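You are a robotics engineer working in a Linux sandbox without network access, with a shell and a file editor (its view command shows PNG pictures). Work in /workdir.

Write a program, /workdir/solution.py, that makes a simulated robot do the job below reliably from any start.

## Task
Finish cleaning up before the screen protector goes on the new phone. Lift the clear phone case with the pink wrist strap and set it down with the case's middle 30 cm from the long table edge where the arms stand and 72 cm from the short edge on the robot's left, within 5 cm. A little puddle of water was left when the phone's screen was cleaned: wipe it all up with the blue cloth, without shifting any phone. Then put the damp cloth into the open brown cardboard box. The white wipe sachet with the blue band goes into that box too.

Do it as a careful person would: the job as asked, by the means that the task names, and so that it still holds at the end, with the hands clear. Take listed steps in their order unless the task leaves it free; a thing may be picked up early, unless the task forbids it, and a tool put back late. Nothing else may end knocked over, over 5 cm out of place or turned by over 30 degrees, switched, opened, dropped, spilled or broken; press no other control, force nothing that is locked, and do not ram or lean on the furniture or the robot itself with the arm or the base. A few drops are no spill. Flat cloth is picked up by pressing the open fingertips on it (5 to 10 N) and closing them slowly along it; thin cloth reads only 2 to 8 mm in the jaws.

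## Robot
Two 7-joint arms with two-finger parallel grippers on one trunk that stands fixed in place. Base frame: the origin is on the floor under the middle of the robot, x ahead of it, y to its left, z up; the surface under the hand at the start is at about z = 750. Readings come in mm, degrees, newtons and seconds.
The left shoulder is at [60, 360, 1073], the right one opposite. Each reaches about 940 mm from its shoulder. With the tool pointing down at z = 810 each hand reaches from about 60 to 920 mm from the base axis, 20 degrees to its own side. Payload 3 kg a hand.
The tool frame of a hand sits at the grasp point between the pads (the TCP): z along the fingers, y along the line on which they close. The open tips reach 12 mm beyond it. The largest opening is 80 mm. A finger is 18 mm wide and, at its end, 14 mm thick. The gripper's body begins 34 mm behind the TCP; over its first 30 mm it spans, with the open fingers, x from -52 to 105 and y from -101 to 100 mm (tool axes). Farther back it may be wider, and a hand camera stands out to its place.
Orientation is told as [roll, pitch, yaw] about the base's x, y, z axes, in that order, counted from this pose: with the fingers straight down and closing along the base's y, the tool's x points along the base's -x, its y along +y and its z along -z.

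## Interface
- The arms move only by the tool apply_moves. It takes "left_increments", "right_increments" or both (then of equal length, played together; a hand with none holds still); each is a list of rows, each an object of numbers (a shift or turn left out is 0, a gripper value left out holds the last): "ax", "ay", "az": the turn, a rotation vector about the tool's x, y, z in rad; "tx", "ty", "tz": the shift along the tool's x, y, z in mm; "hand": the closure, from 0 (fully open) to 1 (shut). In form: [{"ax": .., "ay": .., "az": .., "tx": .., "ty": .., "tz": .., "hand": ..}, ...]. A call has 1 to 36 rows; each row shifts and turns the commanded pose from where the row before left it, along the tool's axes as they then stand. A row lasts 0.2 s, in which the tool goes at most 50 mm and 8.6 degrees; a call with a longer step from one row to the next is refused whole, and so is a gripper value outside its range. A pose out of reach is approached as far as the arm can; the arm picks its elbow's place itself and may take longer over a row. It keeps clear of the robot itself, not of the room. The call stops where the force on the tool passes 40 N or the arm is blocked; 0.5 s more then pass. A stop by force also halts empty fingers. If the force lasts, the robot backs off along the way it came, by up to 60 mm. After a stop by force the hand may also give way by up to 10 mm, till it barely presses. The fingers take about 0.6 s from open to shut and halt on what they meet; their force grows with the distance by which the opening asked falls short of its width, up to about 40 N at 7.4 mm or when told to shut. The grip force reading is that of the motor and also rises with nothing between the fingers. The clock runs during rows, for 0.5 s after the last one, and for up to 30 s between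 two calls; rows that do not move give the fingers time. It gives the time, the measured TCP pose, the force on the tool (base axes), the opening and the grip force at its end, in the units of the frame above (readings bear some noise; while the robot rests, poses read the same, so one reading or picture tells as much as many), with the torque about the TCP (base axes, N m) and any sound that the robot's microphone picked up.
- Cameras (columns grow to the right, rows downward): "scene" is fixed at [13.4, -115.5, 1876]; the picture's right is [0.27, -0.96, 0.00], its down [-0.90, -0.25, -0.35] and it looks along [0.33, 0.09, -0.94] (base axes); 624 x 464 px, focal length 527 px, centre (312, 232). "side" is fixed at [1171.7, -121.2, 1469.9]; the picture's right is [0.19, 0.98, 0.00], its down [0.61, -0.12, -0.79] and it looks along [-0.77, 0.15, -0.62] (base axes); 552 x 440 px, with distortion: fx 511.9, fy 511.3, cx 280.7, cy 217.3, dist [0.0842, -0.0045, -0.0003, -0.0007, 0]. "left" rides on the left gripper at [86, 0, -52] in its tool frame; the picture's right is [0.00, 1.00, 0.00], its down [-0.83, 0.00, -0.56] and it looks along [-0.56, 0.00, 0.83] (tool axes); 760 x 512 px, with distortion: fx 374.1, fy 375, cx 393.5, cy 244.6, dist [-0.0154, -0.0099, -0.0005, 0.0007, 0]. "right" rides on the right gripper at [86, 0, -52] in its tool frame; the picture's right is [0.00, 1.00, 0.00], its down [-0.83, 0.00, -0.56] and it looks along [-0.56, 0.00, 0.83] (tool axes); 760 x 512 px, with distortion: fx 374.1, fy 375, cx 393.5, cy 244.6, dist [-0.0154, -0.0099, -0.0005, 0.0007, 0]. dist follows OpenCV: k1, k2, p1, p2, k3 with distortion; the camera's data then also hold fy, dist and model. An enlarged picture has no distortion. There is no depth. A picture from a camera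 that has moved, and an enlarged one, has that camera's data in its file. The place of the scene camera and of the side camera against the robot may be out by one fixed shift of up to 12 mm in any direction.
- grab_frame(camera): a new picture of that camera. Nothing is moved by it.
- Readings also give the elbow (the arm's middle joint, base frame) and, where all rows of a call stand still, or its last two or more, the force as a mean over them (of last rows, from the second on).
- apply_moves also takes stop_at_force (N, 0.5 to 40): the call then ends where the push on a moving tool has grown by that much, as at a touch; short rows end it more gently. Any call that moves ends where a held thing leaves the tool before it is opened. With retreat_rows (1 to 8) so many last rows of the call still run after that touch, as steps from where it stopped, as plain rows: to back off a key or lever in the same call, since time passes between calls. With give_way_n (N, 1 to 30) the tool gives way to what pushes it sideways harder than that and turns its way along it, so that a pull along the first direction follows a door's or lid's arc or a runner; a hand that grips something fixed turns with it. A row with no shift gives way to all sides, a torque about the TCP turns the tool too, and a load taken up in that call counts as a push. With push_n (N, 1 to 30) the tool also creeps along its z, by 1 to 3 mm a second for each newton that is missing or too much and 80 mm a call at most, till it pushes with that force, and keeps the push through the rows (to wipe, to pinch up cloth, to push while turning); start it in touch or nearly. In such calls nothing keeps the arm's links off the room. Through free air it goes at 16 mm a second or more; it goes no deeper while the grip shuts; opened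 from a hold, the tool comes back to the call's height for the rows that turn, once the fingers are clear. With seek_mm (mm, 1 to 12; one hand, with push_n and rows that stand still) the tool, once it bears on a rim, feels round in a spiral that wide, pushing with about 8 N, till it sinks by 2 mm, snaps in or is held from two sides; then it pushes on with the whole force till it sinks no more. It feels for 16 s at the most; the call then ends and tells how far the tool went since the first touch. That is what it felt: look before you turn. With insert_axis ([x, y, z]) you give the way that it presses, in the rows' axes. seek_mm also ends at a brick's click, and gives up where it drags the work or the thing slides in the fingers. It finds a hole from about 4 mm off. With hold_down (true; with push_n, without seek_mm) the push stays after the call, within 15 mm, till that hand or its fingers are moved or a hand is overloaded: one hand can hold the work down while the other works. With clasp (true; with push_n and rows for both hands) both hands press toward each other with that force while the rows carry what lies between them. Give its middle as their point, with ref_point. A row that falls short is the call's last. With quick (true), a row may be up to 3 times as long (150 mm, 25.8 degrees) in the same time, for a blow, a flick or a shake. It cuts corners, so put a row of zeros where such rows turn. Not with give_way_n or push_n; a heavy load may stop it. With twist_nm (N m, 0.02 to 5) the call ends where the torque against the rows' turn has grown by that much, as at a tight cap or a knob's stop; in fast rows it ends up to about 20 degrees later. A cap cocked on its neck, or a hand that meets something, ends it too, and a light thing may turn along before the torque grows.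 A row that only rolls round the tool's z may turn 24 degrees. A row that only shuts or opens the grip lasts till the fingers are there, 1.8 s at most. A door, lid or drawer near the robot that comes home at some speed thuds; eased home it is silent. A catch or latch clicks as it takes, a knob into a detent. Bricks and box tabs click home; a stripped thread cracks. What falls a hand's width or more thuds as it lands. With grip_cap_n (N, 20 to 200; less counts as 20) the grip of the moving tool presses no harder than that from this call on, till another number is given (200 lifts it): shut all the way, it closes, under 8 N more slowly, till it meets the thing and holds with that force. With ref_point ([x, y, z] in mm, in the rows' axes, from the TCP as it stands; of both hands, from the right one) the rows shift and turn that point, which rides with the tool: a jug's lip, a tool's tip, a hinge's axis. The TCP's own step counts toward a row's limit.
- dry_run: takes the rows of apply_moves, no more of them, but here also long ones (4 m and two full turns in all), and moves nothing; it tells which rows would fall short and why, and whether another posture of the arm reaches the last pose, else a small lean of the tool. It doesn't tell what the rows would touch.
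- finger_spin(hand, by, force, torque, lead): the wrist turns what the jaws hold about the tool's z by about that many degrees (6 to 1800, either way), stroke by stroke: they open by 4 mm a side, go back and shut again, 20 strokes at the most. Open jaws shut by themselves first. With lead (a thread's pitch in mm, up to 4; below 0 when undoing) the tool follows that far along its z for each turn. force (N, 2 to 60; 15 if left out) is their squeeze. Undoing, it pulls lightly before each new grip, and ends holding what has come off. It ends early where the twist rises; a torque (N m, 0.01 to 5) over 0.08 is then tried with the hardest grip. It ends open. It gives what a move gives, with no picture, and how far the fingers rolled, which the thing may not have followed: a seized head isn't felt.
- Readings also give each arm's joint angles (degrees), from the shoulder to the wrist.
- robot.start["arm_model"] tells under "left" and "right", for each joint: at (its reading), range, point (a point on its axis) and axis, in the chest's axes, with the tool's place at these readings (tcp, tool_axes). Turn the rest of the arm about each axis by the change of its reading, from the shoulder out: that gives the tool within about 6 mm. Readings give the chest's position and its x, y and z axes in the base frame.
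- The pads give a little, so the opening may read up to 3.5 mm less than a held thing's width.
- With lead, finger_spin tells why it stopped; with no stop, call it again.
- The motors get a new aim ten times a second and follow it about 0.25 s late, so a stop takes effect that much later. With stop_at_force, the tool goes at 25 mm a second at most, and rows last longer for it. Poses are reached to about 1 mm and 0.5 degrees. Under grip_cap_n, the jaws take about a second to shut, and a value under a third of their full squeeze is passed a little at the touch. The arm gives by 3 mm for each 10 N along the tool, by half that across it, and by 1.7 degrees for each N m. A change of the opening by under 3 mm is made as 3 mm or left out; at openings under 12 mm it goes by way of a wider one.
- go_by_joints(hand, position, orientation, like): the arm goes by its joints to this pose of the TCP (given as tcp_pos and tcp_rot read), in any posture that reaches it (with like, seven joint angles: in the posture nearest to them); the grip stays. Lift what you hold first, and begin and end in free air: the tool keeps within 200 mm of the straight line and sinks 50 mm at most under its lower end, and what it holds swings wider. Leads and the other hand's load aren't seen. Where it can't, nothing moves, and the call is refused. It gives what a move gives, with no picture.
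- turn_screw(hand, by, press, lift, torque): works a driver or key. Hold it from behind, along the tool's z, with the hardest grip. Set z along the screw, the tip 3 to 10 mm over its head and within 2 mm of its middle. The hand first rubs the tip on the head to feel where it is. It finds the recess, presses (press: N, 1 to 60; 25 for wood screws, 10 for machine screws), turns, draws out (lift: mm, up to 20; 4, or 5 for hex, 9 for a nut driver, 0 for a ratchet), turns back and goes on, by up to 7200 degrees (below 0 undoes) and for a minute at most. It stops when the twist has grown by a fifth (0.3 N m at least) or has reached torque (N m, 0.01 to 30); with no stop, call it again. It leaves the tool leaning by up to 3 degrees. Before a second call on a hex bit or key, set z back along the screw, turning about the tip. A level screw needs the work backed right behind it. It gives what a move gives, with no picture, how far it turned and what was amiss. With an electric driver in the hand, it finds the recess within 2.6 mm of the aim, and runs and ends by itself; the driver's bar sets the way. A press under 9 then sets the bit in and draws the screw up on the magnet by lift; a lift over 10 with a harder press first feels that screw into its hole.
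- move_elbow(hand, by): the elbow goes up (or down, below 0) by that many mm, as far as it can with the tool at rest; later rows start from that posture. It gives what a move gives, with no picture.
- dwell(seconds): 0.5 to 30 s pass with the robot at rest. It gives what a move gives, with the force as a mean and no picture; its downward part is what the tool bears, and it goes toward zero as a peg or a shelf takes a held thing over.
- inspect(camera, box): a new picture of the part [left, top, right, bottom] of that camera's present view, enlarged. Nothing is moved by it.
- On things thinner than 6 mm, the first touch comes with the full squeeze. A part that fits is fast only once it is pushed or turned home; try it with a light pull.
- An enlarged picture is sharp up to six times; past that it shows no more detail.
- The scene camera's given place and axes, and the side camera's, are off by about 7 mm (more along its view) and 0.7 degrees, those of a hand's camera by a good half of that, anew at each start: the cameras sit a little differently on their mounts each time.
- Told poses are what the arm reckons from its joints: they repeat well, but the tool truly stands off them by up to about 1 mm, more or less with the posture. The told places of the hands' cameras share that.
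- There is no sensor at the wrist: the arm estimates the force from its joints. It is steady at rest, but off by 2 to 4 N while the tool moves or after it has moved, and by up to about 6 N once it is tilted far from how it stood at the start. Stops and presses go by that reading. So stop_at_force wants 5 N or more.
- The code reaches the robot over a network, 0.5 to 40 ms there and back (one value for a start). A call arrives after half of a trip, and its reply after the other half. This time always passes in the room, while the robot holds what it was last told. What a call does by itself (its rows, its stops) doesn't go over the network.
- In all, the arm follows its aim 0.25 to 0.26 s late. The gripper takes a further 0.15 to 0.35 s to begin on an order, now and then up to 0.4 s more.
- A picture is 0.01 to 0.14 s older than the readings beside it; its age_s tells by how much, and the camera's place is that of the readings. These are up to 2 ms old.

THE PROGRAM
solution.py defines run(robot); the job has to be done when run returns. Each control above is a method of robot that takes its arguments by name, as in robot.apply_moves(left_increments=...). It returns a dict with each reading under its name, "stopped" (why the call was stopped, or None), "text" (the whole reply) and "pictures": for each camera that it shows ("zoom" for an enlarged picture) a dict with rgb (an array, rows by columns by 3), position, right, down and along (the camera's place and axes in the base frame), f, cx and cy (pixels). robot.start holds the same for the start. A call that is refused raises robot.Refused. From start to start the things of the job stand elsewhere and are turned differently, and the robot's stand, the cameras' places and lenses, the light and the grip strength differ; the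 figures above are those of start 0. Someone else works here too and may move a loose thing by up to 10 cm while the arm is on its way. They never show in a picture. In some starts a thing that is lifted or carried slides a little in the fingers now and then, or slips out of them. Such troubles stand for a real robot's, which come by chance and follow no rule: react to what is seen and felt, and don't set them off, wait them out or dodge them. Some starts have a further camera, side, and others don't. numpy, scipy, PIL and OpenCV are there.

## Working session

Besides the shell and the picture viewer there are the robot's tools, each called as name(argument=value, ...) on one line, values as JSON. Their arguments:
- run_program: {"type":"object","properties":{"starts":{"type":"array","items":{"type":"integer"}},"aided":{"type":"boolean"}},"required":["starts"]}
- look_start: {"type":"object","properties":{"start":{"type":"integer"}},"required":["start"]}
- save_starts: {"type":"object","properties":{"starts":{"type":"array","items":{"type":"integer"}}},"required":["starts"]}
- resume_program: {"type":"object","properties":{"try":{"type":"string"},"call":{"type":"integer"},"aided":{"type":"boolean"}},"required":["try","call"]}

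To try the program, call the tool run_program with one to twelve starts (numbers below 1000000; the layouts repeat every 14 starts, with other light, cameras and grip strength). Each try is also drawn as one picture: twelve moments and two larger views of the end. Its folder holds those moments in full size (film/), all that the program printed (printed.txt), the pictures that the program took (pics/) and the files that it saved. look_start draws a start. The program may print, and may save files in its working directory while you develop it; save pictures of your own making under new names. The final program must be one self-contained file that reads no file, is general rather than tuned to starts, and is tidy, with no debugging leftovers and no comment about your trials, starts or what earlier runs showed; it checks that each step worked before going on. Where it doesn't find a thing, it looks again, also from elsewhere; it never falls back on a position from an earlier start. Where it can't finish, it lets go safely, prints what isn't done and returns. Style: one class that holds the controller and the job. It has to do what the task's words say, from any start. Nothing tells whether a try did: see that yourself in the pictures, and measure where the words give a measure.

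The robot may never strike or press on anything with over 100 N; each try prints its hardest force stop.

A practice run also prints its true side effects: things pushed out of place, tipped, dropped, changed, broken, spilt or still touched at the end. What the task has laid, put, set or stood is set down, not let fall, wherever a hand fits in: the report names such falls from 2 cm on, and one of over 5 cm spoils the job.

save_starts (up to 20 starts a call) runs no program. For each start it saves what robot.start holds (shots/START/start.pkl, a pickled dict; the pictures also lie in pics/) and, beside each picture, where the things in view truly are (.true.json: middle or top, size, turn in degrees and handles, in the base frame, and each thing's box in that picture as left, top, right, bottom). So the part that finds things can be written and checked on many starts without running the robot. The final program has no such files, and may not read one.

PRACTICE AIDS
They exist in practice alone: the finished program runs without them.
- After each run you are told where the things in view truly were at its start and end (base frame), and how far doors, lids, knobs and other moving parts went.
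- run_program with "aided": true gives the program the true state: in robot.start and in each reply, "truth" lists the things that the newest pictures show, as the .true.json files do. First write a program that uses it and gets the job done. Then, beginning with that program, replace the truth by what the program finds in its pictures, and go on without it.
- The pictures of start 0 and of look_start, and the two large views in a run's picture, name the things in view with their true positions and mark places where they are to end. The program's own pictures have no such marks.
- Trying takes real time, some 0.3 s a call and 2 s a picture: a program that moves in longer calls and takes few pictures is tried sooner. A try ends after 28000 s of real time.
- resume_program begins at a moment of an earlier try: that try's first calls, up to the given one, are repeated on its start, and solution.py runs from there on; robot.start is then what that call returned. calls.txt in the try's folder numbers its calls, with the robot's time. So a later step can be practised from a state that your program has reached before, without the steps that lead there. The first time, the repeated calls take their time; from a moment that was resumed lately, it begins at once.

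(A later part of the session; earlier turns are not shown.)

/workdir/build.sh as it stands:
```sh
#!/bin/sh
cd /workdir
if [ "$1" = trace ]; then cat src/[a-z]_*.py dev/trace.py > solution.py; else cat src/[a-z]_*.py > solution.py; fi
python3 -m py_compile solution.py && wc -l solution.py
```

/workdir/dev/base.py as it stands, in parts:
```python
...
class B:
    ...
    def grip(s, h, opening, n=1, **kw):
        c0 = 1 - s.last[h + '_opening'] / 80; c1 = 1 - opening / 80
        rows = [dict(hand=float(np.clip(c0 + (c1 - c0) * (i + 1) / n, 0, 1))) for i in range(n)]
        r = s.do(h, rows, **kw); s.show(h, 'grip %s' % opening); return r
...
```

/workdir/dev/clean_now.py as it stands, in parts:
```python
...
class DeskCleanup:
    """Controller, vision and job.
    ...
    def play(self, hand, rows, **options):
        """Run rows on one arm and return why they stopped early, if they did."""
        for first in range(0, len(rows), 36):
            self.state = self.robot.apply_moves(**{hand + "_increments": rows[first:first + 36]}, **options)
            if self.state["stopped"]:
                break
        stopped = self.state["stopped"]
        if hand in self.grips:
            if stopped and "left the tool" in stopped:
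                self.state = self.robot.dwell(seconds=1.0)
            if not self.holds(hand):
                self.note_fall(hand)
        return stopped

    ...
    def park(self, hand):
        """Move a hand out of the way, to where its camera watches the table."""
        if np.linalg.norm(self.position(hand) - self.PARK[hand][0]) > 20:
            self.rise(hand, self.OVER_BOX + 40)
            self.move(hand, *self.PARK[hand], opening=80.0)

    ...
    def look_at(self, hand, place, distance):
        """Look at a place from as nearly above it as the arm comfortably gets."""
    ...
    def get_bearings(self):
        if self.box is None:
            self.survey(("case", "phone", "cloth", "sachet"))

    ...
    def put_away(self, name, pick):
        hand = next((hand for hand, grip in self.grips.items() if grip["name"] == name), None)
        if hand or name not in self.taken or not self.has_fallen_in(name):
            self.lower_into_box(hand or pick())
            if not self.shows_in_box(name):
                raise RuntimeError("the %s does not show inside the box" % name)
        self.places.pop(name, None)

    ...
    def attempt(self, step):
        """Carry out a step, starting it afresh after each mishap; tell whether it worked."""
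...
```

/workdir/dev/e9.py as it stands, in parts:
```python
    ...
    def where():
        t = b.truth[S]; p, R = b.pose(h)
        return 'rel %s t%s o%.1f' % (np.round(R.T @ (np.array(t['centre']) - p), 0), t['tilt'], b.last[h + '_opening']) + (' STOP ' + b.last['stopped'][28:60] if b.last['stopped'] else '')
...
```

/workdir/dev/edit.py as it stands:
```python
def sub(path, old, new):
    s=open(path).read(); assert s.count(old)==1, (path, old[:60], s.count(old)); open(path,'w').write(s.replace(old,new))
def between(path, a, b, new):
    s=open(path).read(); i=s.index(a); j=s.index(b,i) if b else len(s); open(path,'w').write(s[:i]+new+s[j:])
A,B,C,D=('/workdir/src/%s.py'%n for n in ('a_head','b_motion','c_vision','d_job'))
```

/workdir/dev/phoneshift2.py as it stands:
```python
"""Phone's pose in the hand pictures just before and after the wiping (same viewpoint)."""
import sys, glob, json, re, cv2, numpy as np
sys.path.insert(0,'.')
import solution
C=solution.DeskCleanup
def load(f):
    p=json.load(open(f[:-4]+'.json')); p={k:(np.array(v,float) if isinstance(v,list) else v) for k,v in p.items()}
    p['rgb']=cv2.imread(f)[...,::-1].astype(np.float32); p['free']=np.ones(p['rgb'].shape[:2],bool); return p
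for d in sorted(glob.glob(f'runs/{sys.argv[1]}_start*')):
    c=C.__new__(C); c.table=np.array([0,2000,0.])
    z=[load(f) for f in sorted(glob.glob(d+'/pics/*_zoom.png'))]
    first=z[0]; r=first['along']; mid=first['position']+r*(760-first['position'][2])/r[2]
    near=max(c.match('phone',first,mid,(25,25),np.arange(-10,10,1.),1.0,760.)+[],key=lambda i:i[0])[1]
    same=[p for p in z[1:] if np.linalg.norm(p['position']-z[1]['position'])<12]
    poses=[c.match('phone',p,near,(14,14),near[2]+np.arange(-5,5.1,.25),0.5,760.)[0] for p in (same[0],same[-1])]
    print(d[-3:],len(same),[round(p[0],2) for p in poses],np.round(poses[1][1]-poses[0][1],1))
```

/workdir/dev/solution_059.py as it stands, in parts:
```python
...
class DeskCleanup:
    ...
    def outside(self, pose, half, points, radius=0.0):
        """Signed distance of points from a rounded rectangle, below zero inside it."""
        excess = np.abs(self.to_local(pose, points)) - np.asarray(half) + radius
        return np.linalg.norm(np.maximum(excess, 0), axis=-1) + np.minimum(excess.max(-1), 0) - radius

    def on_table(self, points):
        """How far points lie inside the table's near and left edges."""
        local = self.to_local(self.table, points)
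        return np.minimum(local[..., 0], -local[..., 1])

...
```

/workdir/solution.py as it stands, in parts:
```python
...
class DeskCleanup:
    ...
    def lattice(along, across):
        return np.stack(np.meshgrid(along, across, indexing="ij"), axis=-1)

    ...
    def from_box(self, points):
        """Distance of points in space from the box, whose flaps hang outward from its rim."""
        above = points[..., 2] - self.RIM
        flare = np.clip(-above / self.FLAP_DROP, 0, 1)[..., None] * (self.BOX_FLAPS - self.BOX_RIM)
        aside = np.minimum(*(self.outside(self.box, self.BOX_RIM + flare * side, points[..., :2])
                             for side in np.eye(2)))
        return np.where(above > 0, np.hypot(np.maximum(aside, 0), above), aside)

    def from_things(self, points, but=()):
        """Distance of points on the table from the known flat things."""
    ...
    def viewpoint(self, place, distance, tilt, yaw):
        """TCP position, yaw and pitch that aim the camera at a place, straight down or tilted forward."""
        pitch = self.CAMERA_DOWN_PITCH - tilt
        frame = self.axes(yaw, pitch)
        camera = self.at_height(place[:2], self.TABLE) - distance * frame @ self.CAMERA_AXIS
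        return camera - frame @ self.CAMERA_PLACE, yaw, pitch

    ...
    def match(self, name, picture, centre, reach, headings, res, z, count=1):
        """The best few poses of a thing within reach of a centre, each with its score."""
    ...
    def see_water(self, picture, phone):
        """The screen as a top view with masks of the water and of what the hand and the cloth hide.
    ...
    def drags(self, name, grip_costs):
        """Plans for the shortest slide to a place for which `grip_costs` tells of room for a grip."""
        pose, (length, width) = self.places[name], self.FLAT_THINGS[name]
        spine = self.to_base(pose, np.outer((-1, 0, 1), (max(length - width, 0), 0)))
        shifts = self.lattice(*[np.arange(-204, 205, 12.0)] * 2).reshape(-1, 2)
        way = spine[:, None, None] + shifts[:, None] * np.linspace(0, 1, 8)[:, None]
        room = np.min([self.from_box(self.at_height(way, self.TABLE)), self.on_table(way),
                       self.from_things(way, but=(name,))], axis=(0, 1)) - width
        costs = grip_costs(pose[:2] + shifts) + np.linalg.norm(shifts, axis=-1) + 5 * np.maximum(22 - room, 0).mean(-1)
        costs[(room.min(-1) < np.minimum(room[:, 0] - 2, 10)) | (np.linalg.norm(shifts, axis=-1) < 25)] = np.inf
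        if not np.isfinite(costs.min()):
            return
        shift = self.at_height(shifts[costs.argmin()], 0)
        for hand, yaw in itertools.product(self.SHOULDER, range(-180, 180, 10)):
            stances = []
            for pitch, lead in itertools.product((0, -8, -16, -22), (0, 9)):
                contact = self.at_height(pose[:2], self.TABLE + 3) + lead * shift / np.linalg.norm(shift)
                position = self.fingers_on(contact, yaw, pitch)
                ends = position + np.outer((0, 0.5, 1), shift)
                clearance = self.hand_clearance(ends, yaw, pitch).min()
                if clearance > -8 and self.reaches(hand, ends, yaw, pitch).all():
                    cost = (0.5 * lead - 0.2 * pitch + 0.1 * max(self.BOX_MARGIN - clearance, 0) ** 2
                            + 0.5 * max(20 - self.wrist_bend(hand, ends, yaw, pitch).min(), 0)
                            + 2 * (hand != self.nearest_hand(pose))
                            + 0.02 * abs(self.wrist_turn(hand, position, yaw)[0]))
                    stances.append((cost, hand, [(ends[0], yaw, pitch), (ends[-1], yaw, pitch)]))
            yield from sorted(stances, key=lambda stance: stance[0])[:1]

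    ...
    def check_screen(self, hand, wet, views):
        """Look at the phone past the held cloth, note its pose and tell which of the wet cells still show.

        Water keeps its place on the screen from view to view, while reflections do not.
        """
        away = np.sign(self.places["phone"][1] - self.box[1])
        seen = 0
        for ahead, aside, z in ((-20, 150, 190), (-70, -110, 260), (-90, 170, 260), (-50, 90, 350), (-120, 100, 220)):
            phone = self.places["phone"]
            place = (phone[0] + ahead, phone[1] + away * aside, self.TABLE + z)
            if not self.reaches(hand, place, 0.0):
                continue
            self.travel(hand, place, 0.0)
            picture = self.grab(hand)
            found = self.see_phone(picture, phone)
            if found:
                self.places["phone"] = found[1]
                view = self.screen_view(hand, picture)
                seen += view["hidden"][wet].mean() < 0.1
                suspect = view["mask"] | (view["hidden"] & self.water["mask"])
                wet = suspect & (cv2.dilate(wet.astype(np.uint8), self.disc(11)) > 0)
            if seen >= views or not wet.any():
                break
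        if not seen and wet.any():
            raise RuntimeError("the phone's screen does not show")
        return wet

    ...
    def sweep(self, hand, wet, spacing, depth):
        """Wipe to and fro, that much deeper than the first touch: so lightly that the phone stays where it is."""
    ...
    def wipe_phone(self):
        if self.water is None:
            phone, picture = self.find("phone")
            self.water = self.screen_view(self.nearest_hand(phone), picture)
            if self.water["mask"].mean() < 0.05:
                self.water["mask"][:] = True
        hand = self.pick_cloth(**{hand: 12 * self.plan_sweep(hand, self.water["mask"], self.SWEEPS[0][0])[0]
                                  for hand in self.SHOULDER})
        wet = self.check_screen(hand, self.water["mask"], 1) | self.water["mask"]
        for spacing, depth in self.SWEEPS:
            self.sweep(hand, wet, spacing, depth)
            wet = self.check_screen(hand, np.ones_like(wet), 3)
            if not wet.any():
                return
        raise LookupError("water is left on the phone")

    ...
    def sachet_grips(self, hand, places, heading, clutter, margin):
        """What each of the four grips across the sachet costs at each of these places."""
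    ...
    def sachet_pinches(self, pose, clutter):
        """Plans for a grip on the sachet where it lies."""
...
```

View /workdir/view/m1.png

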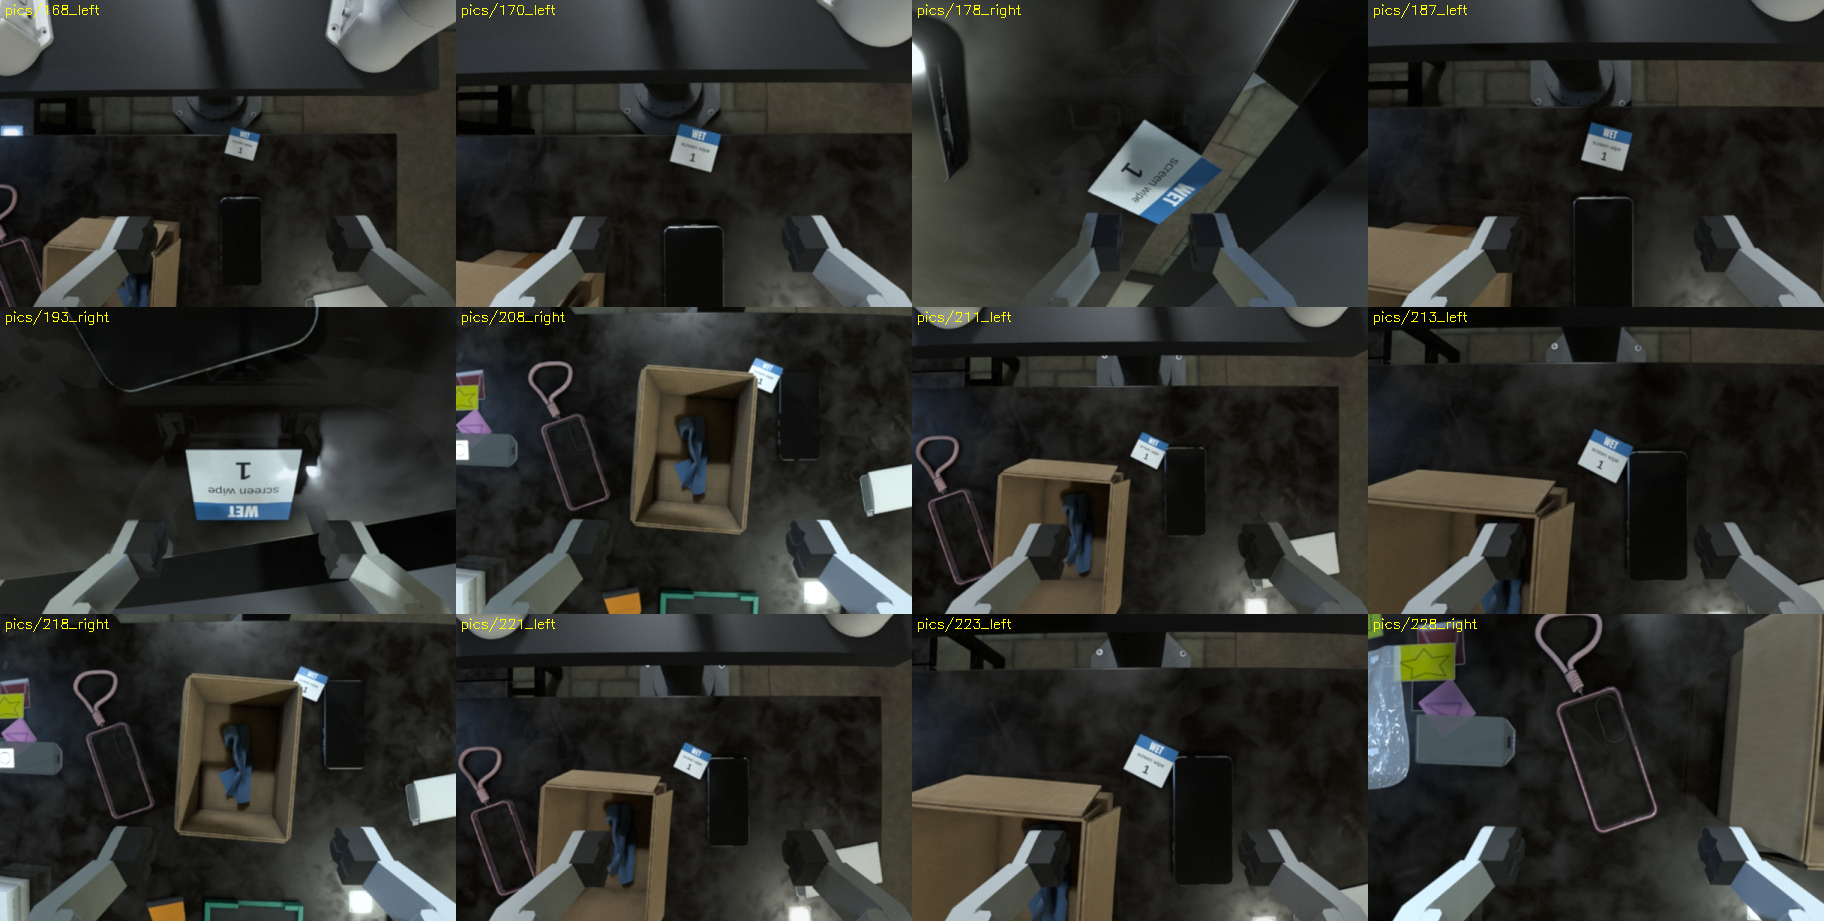

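View /workdir/view/m2.png

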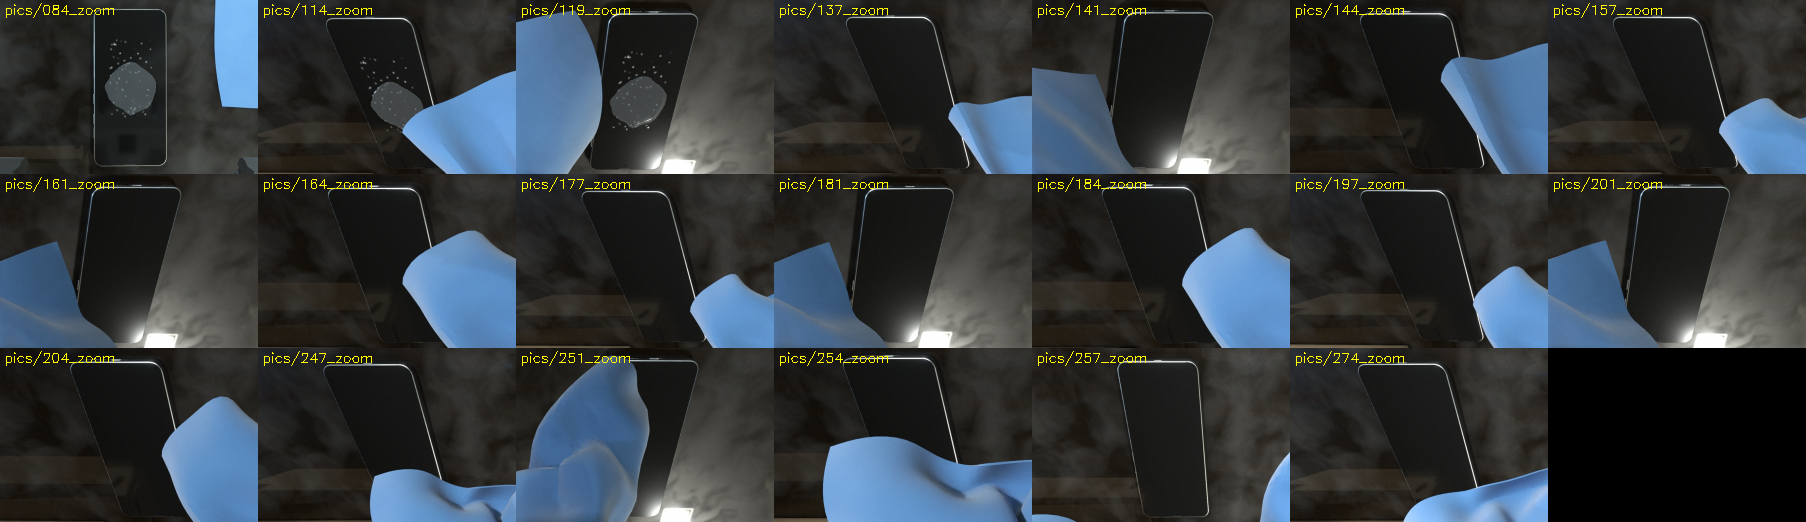

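```bash
cd /workdir && python3 dev/phoneshift2.py 059 | sed 's/np.float32//g'; cat > dev/t43.py <<'E'
import sys, itertools, numpy as np
sys.path.insert(0,'.')
from solution import DeskCleanup as C
class R: start={'left_joint angles':[0]*7,'right_joint angles':[0]*7}
c=C(R); c.table=np.array([250,400,0.]); c.box=np.array([513,-101,175.])
c.places={'sachet':np.array([373,33,154.]),'phone':np.array([450,100,0.]),'case':np.array([536,-323,199.])}
clutter={'mask':np.zeros((10,10),bool),'origin':np.zeros(2)}
pose=c.places['sachet']
print('pinches',list(c.sachet_pinches(pose,clutter)))
for m in (28,14):
    g=lambda places: np.min([c.sachet_grips(h,places,pose[2],clutter,m) for h in c.SHOULDER],axis=(0,1))
    sh=c.lattice(*[np.arange(-204,205,12.)]*2).reshape(-1,2); k=g(pose[:2]+sh)
    ok=np.isfinite(k); o=np.argsort(np.linalg.norm(sh[ok],axis=-1))
    print(m,ok.sum(),(pose[:2]+sh[ok])[o[:8]].tolist())
    p=sorted(c.drags('sachet',g),key=lambda p:p[0]); print(len(p),p[:3])
print('from box',c.from_box(np.array([373,33,750.])),'things',c.from_things(pose[:2],('sachet',)))
E
python3 dev/t43.py
```

```text
842 2 [(0.69), (0.69)] [ 0.  -0.5 -0.2]
843 2 [(0.72), (0.71)] [-0.5  0.  -0.2]
844 2 [(0.65), (0.64)] [0. 0. 0.]
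845 2 [(0.65), (0.66)] [0. 0. 0.]
846 2 [(0.51), (0.6)] [0.5 0.  0.2]
847 2 [(0.52), (0.51)] [ 0.   0.  -0.2]
848 2 [(0.63), (0.65)] [0. 0. 0.]
849 2 [(0.53), (0.48)] [ 0.  -0.5 -0.2]
850 2 [(0.69), (0.7)] [0.  0.5 0. ]
851 2 [(0.67), (0.47)] [ 0.  -0.5 -0.2]
852 2 [(0.57), (0.58)] [0. 0. 0.]
853 7 [(0.46), (0.5)] [ 0.5  0.  -0.2]
pinches []
28 225 [[325.0, 93.0], [337.0, 105.0], [373.0, 117.0], [313.0, 93.0], [361.0, 117.0], [301.0, 81.0], [325.0, 105.0], [349.0, 117.0]]
0 []
14 237 [[325.0, 81.0], [313.0, 69.0], [301.0, 57.0], [325.0, 93.0], [313.0, 81.0], [301.0, 69.0], [337.0, 105.0], [373.0, 117.0]]
27 [(np.float64(8.74999132588341), 'right', [(array([376.61722982,  31.68343602, 767.4976656 ]), -20, -22), (array([292.61722982,  43.68343602, 767.4976656 ]), -20, -22)]), (np.float64(8.982857838202223), 'right', [(array([376.33365703,  31.07531221, 767.4976656 ]), -30, -22), (array([292.33365703,  43.07531221, 767.4976656 ]), -30, -22)]), (np.float64(9.1462962413394), 'left', [(array([364.09045456,  34.27279221, 765.        ]), -80, 0), (array([280.09045456,  46.27279221, 765.        ]), -80, 0)])]
from box 52.326040929026334 things 29.799999999999997
```

```bash
cd /workdir && nproc && cat > dev/t44.py <<'E'
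import sys, importlib.util, pickle, numpy as np, multiprocessing as mp, collections, cv2
cv2.setNumThreads(1)
s=importlib.util.spec_from_file_location('m',sys.argv[1]); m=importlib.util.module_from_spec(s); s.loader.exec_module(m); C=m.DeskCleanup
class R: start={'left_joint angles':[0]*7,'right_joint angles':[0]*7}
L=[((200,450),(573,-20,-90),(282,-119),90),((200,350),(573,-120,-90),(259,-184),-100),((200,350),(536,-150,-175),(335,-318),-100),((250,400),(601,-104,7),(316,-48),110),
((200,400),(567,-104,-7),(322,-94),60),((250,450),(661,21,-93),(362,-218),30),((200,450),(561,-24,-12),(348,-186),-70),((250,450),(624,-62,1),(389,-260),50),
((200,350),(542,-120,-178),(291,-172),-110),((200,350),(573,-120,-90),(431,-66),-110),((250,400),(513,-101,175),(277,91),109),((250,350),(623,-120,-90),(465,-164),-130),
((250,350),(595,-132,-88),(376,-163),110),((250,450),(623,-20,-90),(363,-49),60)]
clutter={'mask':np.zeros((10,10),bool),'origin':np.zeros(2)}
def setup(k):
    t,b,s,h=L[k]; c=C(R); c.table=np.array([*t,0.]); c.box=np.array(b,float)
    c.places={'phone':np.array([t[0]+200,t[1]-300,0.]),'case':np.array([t[0]+300,t[1]-720,h+90.])}
    return c
def sample(k,i):
    c=setup(k); rng=np.random.default_rng(k*1000+i); s=np.array(L[k][2],float)
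    while True:
        p=s+rng.uniform(0,1)*(c.box[:2]-s)+rng.normal(0,45,2)
        if c.from_box(np.array([*p,750.]))>20 and c.on_table(p)>8: return np.array([*p,rng.uniform(-180,180)])
def trial(a):
    k,i=a; c=setup(k); c.places['sachet']=p0=sample(k,i); log=[]
    for n in range(4):
        pose=c.places['sachet']
        if list(c.sachet_pinches(pose,clutter)): return k,i,p0,n,log
        g=lambda places: np.min([c.sachet_grips(h,places,pose[2],clutter,c.BOX_MARGIN+14) for h in c.SHOULDER],axis=(0,1))
        p=sorted(c.drags('sachet',g),key=lambda p:p[0])
        if not p: return k,i,p0,'stuck%d'%n,log
        w=p[0][2]; c.places['sachet']=pose+w[1][0]-w[0][0]; log.append((p[0][1],w[0][1],w[0][2],np.round(c.places['sachet'][:2]).tolist()))
    return k,i,p0,'loops',log
if __name__=='__main__':
    jobs=[(k,i) for k in range(14) for i in range(int(sys.argv[2]))]
    with mp.Pool(int(sys.argv[3])) as P: r=P.map(trial,jobs,1)
    print(collections.Counter(str(x[3]) for x in r))
    for k,i,p,n,log in r:
        if isinstance(n,str):
            c=setup(k); print(k,i,np.round(p),n,'box %.0f phone %.0f case %.0f edge %.0f'%(c.from_box(np.array([*p[:2],750.])),c.outside(c.places['phone'],c.PHONE,p[:2]),c.outside(c.places['case'],c.CASE,p[:2]),c.on_table(p[:2])),log[:3])
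E
export OMP_NUM_THREADS=1 OPENBLAS_NUM_THREADS=1; time python3 dev/t44.py dev/solution_059.py 20 $(nproc)
```

```text
2
Counter({'1': 179, '0': 97, 'stuck0': 4})
2 2 [ 411. -260.  -63.] stuck0 box 24 phone 273 case 57 edge 211 []
2 14 [ 479. -284.   59.] stuck0 box 34 phone 296 case 41 edge 279 []
2 17 [ 399. -238.  -13.] stuck0 box 22 phone 251 case 82 edge 199 []
7 1 [ 541. -259. -118.] stuck0 box 102 phone 372 case -38 edge 291 []
real	8m29.725s
user	7m36.157s
sys	0m53.437s
```

```bash
cd /workdir && python3 - <<'E'
exec(open('dev/edit.py').read())
sub(D,'''        """Plans for the shortest slide to a place for which `grip_costs` tells of room for a grip."""
''','''        """Plans for the shortest slide to where `grip_costs` tells of room for a grip, or else to a more open place."""
''')
sub(D,'''        costs = grip_costs(pose[:2] + shifts) + np.linalg.norm(shifts, axis=-1) + 5 * np.maximum(22 - room, 0).mean(-1)
''','''        costs = (np.minimum(grip_costs(pose[:2] + shifts), 2000 - 10 * np.minimum(room[:, -1], 50))
                 + np.linalg.norm(shifts, axis=-1) + 5 * np.maximum(22 - room, 0).mean(-1))
''')
sub(D,'''((-20, 150, 190), (-70, -110, 260), (-90, 170, 260), (-50, 90, 350), (-120, 100, 220))''','''((-20, 150, 190), (-70, -110, 260), (-50, 90, 350), (-90, 170, 260), (-120, 100, 220))''')
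sub(D,'''        for spacing, depth in self.SWEEPS:
            self.sweep(hand, wet, spacing, depth)
            wet = self.check_screen(hand, np.ones_like(wet), 3)
''','''        for views, (spacing, depth) in enumerate(self.SWEEPS, 3):
            self.sweep(hand, wet, spacing, depth)
            wet = self.check_screen(hand, np.ones_like(wet), views)
''')
E
./build.sh; awk 'length>120' solution.py; cat > dev/t45.py <<'E'
import sys; sys.argv=['x','solution.py']; exec(open('dev/t44.py').read().split("if __name__")[0])
for a in ((2,2),(2,14),(2,17),(7,1)): print(trial(a))
for p in ((373,33,154),(380,30,140),(400,35,170),(440,35,90),(480,30,100),(530,35,20),(400,70,20)):
    sample=lambda k,i: np.array(p,float); print(trial((10,0)))
E
python3 dev/t45.py
cat > dev/t46.py <<'E'
"""What see_water marks in the saved enlargements of a run, by viewpoint."""
import sys, glob, json, cv2, numpy as np
sys.path.insert(0,'.')
from solution import DeskCleanup as C
def load(f):
    p=json.load(open(f[:-4]+'.json')); p={k:(np.array(v,float) if isinstance(v,list) else v) for k,v in p.items()}
    p['rgb']=cv2.imread(f)[...,::-1].astype(np.float32); p['free']=np.ones(p['rgb'].shape[:2],bool); return p
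for d in sys.argv[1:]:
    c=C.__new__(C); c.table=np.array([0,2000,0.]); fs=sorted(glob.glob(d+'/pics/*_zoom.png')); z=[load(f) for f in fs]
    r=z[0]['along']; near=c.match('phone',z[0],z[0]['position']+r*(760-z[0]['position'][2])/r[2],(25,25),np.arange(-10,10,1.),1.0,760.)[0][1]
    for f,p in zip(fs,z):
        pose=c.match('phone',p,near,(14,14),near[2]+np.arange(-4,4.1,.5),1.0,760.)[0][1]; v=c.see_water(p,pose); g=v['grid'][v['mask']]
        print(f[-12:-9],np.round(p['position']-[*near[:2],750]).astype(int),'%.0f mm2'%(v['mask'].sum()/4),'hid %.2f'%v['hidden'].mean(),g.min(0) if len(g) else '',g.max(0) if len(g) else '')
E
python3 dev/t46.py runs/059_start853 runs/052_start602 | cut -c1-90
```

```text
1482 solution.py
(2, 2, array([ 410.86014703, -260.16973004,  -62.89830681]), 'stuck0', [])
(2, 14, array([ 479.18543496, -283.53304865,   58.99157168]), 2, [('right', 90, -22, [683.0, -308.0]), ('right', 70, 0, [683.0, -344.0])])
(2, 17, array([ 398.55529816, -238.03375247,  -13.47861929]), 'stuck0', [])
(7, 1, array([ 540.77169815, -259.45337296, -118.36765959]), 'loops', [('right', 60, 0, [565.0, -283.0]), ('right', 50, 0, [541.0, -259.0]), ('right', 60, 0, [565.0, -283.0]), ('right', 50, 0, [541.0, -259.0])])
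(10, 0, array([373.,  33., 154.]), 2, [('right', -30, -22, [325.0, -3.0]), ('right', 110, 0, [301.0, 81.0])])
(10, 0, array([380.,  30., 140.]), 2, [('right', -30, -22, [320.0, -6.0]), ('right', 20, 0, [296.0, 78.0])])
(10, 0, array([400.,  35., 170.]), 2, [('right', -30, -22, [328.0, -1.0]), ('right', 10, 0, [304.0, 71.0])])
(10, 0, array([440.,  35.,  90.]), 1, [('left', -100, -22, [284.0, 35.0])])
(10, 0, array([480.,  30., 100.]), 2, [('left', -100, -22, [684.0, 30.0]), ('left', -90, 0, [672.0, 78.0])])
(10, 0, array([530.,  35.,  20.]), 1, [('left', -90, -22, [662.0, 83.0])])
(10, 0, array([400.,  70.,  20.]), 1, [('left', -70, 0, [304.0, 10.0])])
084 [ -4   2 290] 2335 mm2 hid 0.00 [-49.5 -26.2] [31.  27.8]
114 [-103  151  241] 1946 mm2 hid 0.20 [-48.5 -33.2] [70.5 20.8]
119 [-156 -105  312] 2285 mm2 hid 0.00 [-49.5 -33.2] [31.5 26.8]
137 [-104  148  242] 508 mm2 hid 0.01 [ 12.  -33.2] [56.  33.3]
141 [-156 -105  313] 352 mm2 hid 0.00 [ 36.5 -33.2] [ 72.  -14.2]
144 [-173  169  310] 536 mm2 hid 0.08 [-24.5 -33.2] [53.  33.3]
157 [-106  155  242] 624 mm2 hid 0.01 [ 25.  -33.2] [57.  33.3]
161 [-156 -104  312] 523 mm2 hid 0.00 [ 39.  -33.2] [72.   0.8]
164 [-174  170  312] 604 mm2 hid 0.20 [  3.  -33.2] [59.  18.8]
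177 [-106  155  241] 637 mm2 hid 0.01 [ 23.5 -33.2] [62.  33.3]
181 [-156 -104  310] 444 mm2 hid 0.00 [ 43.5 -33.2] [72.  -3.7]
184 [-176  168  312] 616 mm2 hid 0.17 [  3.5 -33.2] [62.  20.3]
197 [-106  155  243] 561 mm2 hid 0.00 [ 26.  -33.2] [56.5 -5.2]
201 [-155 -105  312] 392 mm2 hid 0.00 [ 43.  -33.2] [72.  -6.2]
204 [-174  170  311] 649 mm2 hid 0.09 [ -8.5 -33.2] [64.5 25.8]
247 [-107  155  241] 1 mm2 hid 0.37 [55.5 29.8] [57.5 32.3]
251 [-154 -106  311] 156 mm2 hid 0.39 [-69.  -16.2] [10.5  9.8]
254 [-174  169  311] 30 mm2 hid 0.49 [50.  14.8] [63.5 33.3]
257 [-133   94  402] 0 mm2 hid 0.00  
274 [-105  155  241] 0 mm2 hid 0.19  
062 [ -3  -4 292] 2472 mm2 hid 0.00 [-51.  -27.2] [31.  27.8]
095 [-104  150  241] 2769 mm2 hid 0.00 [-48.5 -33.2] [72.  25.8]
114 [-108  155  242] 506 mm2 hid 0.00 [ 27.5 -33.2] [ 60.  -11.2]
119 [-159 -106  311] 941 mm2 hid 0.00 [-63.  -30.7] [43.5  0.8]
122 [-178  169  311] 379 mm2 hid 0.00 [ 20.  -33.2] [ 53.  -17.7]
136 [-111  154  241] 509 mm2 hid 0.00 [ 26.5 -33.2] [ 59.5 -11.7]
141 [-159 -106  311] 821 mm2 hid 0.12 [-45.5 -21.7] [68.  10.8]
144 [-177  171  312] 404 mm2 hid 0.00 [ 20.  -33.2] [ 53.5 -17.2]
147 [-137   94  402] 184 mm2 hid 0.10 [25.5  2.8] [69.5  8.8]
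```

```bash
cd /workdir && python3 - <<'E'
exec(open('dev/edit.py').read())
sub(D,"2000 - 10 * np.minimum(room[:, -1], 50))","np.where(room[:, -1] > 40, 2000, np.inf))")
sub(D,"or else to a more open place.","or else to an open place.")
E
./build.sh; python3 dev/t45.py | cut -c1-170; cp solution.py dev/clean_now.py; cat > dev/t47.py <<'E'


def run(robot):
    c = DeskCleanup(robot)
    drag = DeskCleanup.drag
    def d(self, name, g):
        a = self.places[name].copy(); drag(self, name, g); print('drag', np.round(a), '->', np.round(self.places[name]))
    DeskCleanup.drag = d
    c.get_bearings()
    c.places['phone'] = np.array([450., 100., 0.]); c.places.pop('cloth', None)
    print(c.attempt(lambda: c.put_away("sachet", c.pick_sachet)))
    c.park('right'); c.look_at('left', c.places['phone'], 400); c.park('left')
E
cat dev/clean_now.py dev/t47.py > solution.py
```

```text
1482 solution.py
(2, 2, array([ 410.86014703, -260.16973004,  -62.89830681]), 'stuck0', [])
(2, 14, array([ 479.18543496, -283.53304865,   58.99157168]), 2, [('right', 90, -22, [647.0, -308.0]), ('right', 80, 0, [647.0, -344.0])])
(2, 17, array([ 398.55529816, -238.03375247,  -13.47861929]), 'stuck0', [])
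(7, 1, array([ 540.77169815, -259.45337296, -118.36765959]), 'stuck0', [])
(10, 0, array([373.,  33., 154.]), 2, [('right', -20, -22, [325.0, 9.0]), ('right', 110, 0, [301.0, 81.0])])
(10, 0, array([380.,  30., 140.]), 2, [('right', -30, -22, [332.0, 6.0]), ('left', -70, 0, [296.0, 78.0])])
(10, 0, array([400.,  35., 170.]), 2, [('right', -30, -22, [328.0, -1.0]), ('right', 10, 0, [304.0, 71.0])])
(10, 0, array([440.,  35.,  90.]), 1, [('left', -100, -22, [284.0, 35.0])])
(10, 0, array([480.,  30., 100.]), 2, [('left', -100, -22, [684.0, 30.0]), ('left', -90, 0, [672.0, 78.0])])
(10, 0, array([530.,  35.,  20.]), 1, [('left', -90, -22, [662.0, 83.0])])
(10, 0, array([400.,  70.,  20.]), 1, [('left', -70, 0, [304.0, 10.0])])
```

resume_program(try="059_start850", call=179)

```text
start 850: the program ran to its end; ended at 536 s after 75 calls; force stops 0; side effects: none; picture: runs/060_start850/film.png
truly, at the start (base frame, mm): clear phone case middle [622.0, 284.0, 758.0], turned -133.0 degrees; clear middle patch top [550.0, -320.0, 750.0], turned -90.0 degrees; wet wipe sachet middle [277.0, 91.0, 751.0], turned 80.0 degrees; open cardboard box middle [513.0, -101.0, 815.0], turned 175.0 degrees; microfibre cloth middle [394.0, 268.0, 751.0], its own corners [[312.0, 338.0, 751.0], [324.0, 191.0, 751.0], [471.0, 199.0, 751.0], [459.0, 346.0, 751.0]], 100% lying open; felt squeegee middle [809.0, -235.0, 753.0], turned -78.0 degrees; screen protector middle [586.0, 304.0, 751.0], turned -170.0 degrees; backing film middle [590.0, 305.0, 751.0], turned -170.0 degrees; fitting tray middle [835.0, -70.0, 756.0], turned -2.0 degrees; new phone middle [450.0, 100.0, 755.0], turned -90.0 degrees; paper sleeve middle [584.0, 319.0, 752.0]
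truly, at the end (base frame, mm): clear phone case middle [536.0, -323.0, 756.0], turned 109.0 degrees; clear middle patch top [550.0, -320.0, 750.0], turned -90.0 degrees; wet wipe sachet middle [511.0, -91.0, 782.0], turned 55.0 degrees; open cardboard box middle [513.0, -101.0, 815.0], turned 175.0 degrees; microfibre cloth middle [517.0, -96.0, 765.0], its own corners [[465.0, -125.0, 759.0], [541.0, -136.0, 757.0], [576.0, -106.0, 757.0], [457.0, -101.0, 756.0]], 31% lying open; clear wrapper middle [483.0, -633.0, 752.0]; star card middle [409.0, -563.0, 751.0], turned -90.0 degrees; square card middle [350.0, -658.0, 750.0], turned -80.0 degrees; circle card middle [450.0, -553.0, 750.0], turned -90.0 degrees; trapezium card middle [386.0, -541.0, 750.0], turned -86.0 degrees; triangle card middle [469.0, -531.0, 751.0], turned -54.0 degrees; card holder middle [511.0, -507.0, 752.0], turned -92.0 degrees; spare card holder middle [531.0, -741.0, 751.0], turned 96.0 degrees
truly, parts that move: strap ring turns from -55 (shut) to 105 (open) degrees: 0.1 at the start, -0.1 to 74.1 on the way, 35.2 at the end; strap collar turns from -95 (shut) to 95 (open) degrees: -0.8 at the start, -1.4 to 95 on the way, 0.1 at the end; new phone power key slides from 0 (shut) to 1 (open) mm: -0 at the start, -0 to -0 on the way, -0 at the end; new phone volume down key slides from 0 (shut) to 1 (open) mm: -0 at the start, -0 to -0 on the way, -0 at the end; new phone volume up key slides from 0 (shut) to 1 (open) mm: -0 at the start, -0 to -0 on the way, -0 at the end
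drag [373.  35. 154.] -> [325.  -1. 154.]
Trouble: the right hand does not reach its aim
drag [326.   2. 156.] -> [314.  98. 156.]
True
```

```bash
cd /workdir && cp dev/clean_now.py solution.py; P=runs/060_start850/pics; ls $P/*.png | xargs -n1 basename | tr '\n' ' '; echo; sed 's/apply_moves/mv/; s/ s / /' runs/060_start850/calls.txt | tail -n 58 | head -n 36 | tr '\n' ';'; python3 - <<'E'
import sys, glob, json, cv2, numpy as np
sys.path.insert(0,'.')
from solution import DeskCleanup as C
def load(f):
    p=json.load(open(f[:-4]+'.json')); p={k:(np.array(v,float) if isinstance(v,list) else v) for k,v in p.items()}
    p['rgb']=cv2.imread(f)[...,::-1].astype(np.float32); p['free']=np.ones(p['rgb'].shape[:2],bool); return p
c=C.__new__(C); c.table=np.array([0,2000,0.]); print()
for f in ['runs/059_start850/pics/211_left.png','runs/059_start850/pics/213_left.png']+sorted(glob.glob('runs/060_start850/pics/*_left.png')):
    p=load(f)
    if p['along'][2]<-0.98:
        s,pose=c.match('phone',p,(450,100),(20,20),np.arange(-8,8.1,.5),1.0,760.)[0]; print(f[5:8],f[-12:],round(float(s),2),pose,np.round(p['position']))
E
```

```text
214_left.png 216_left.png 218_left.png 221_right.png 224_right.png 226_right.png 230_left.png 232_left.png 240_right.png 247_right.png 256_left.png 261_left.png 269_left.png 275_right.png 284_left.png 291_right.png 294_left.png 
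197 423.8 mv;198 423.8 dry_run;199 427.7 mv;200 428.4 mv;201 430.1 mv;202 430.1 grab_frame;203 432.0 mv;204 436.3 mv;205 440.4 mv;206 441.5 mv;207 443.2 mv;208 445.5 mv;209 445.5 grab_frame;210 448.1 mv;211 448.8 mv;212 449.5 mv;213 450.6 mv;214 455.9 go_by_joints;215 458.4 mv;216 463.1 mv;217 463.1 grab_frame;218 465.7 dry_run;219 469.0 mv;220 469.7 mv;221 471.6 mv;222 471.6 grab_frame;223 473.3 mv;224 477.1 mv;225 482.8 mv;226 484.0 mv;227 486.2 mv;228 488.7 mv;229 488.8 grab_frame;230 489.8 mv;231 493.1 mv;232 493.1 dry_run;
059 211_left.png 0.69 [449.  101.    0.5] [ 378.   32. 1172.]
059 213_left.png 0.78 [450.  101.    0.5] [ 372.   33. 1041.]
060 214_left.png 0.78 [450. 101.   0.] [ 372.   33. 1041.]
060 216_left.png 0.64 [454.  104.    0.5] [ 380.  251. 1271.]
060 230_left.png 0.78 [450.  101.    0.5] [ 375.   33. 1041.]
060 232_left.png 0.77 [450.  98.   0.] [ 374.   36. 1041.]
060 256_left.png 0.5 [451.  101.    1.5] [ 324.    5. 1042.]
060 269_left.png 0.63 [448.  101.    0.5] [ 314.   98. 1041.]
060 294_left.png 0.57 [452. 103.   0.] [ 450.   99. 1151.]
```

```bash
cd /workdir && ./build.sh && cmp solution.py dev/clean_now.py && cp solution.py dev/solution_061.py && awk 'length>120' solution.py | wc -l; tail -2 solution.py
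```

```text
1482 solution.py
0
def run(robot):
    DeskCleanup(robot).run()
```

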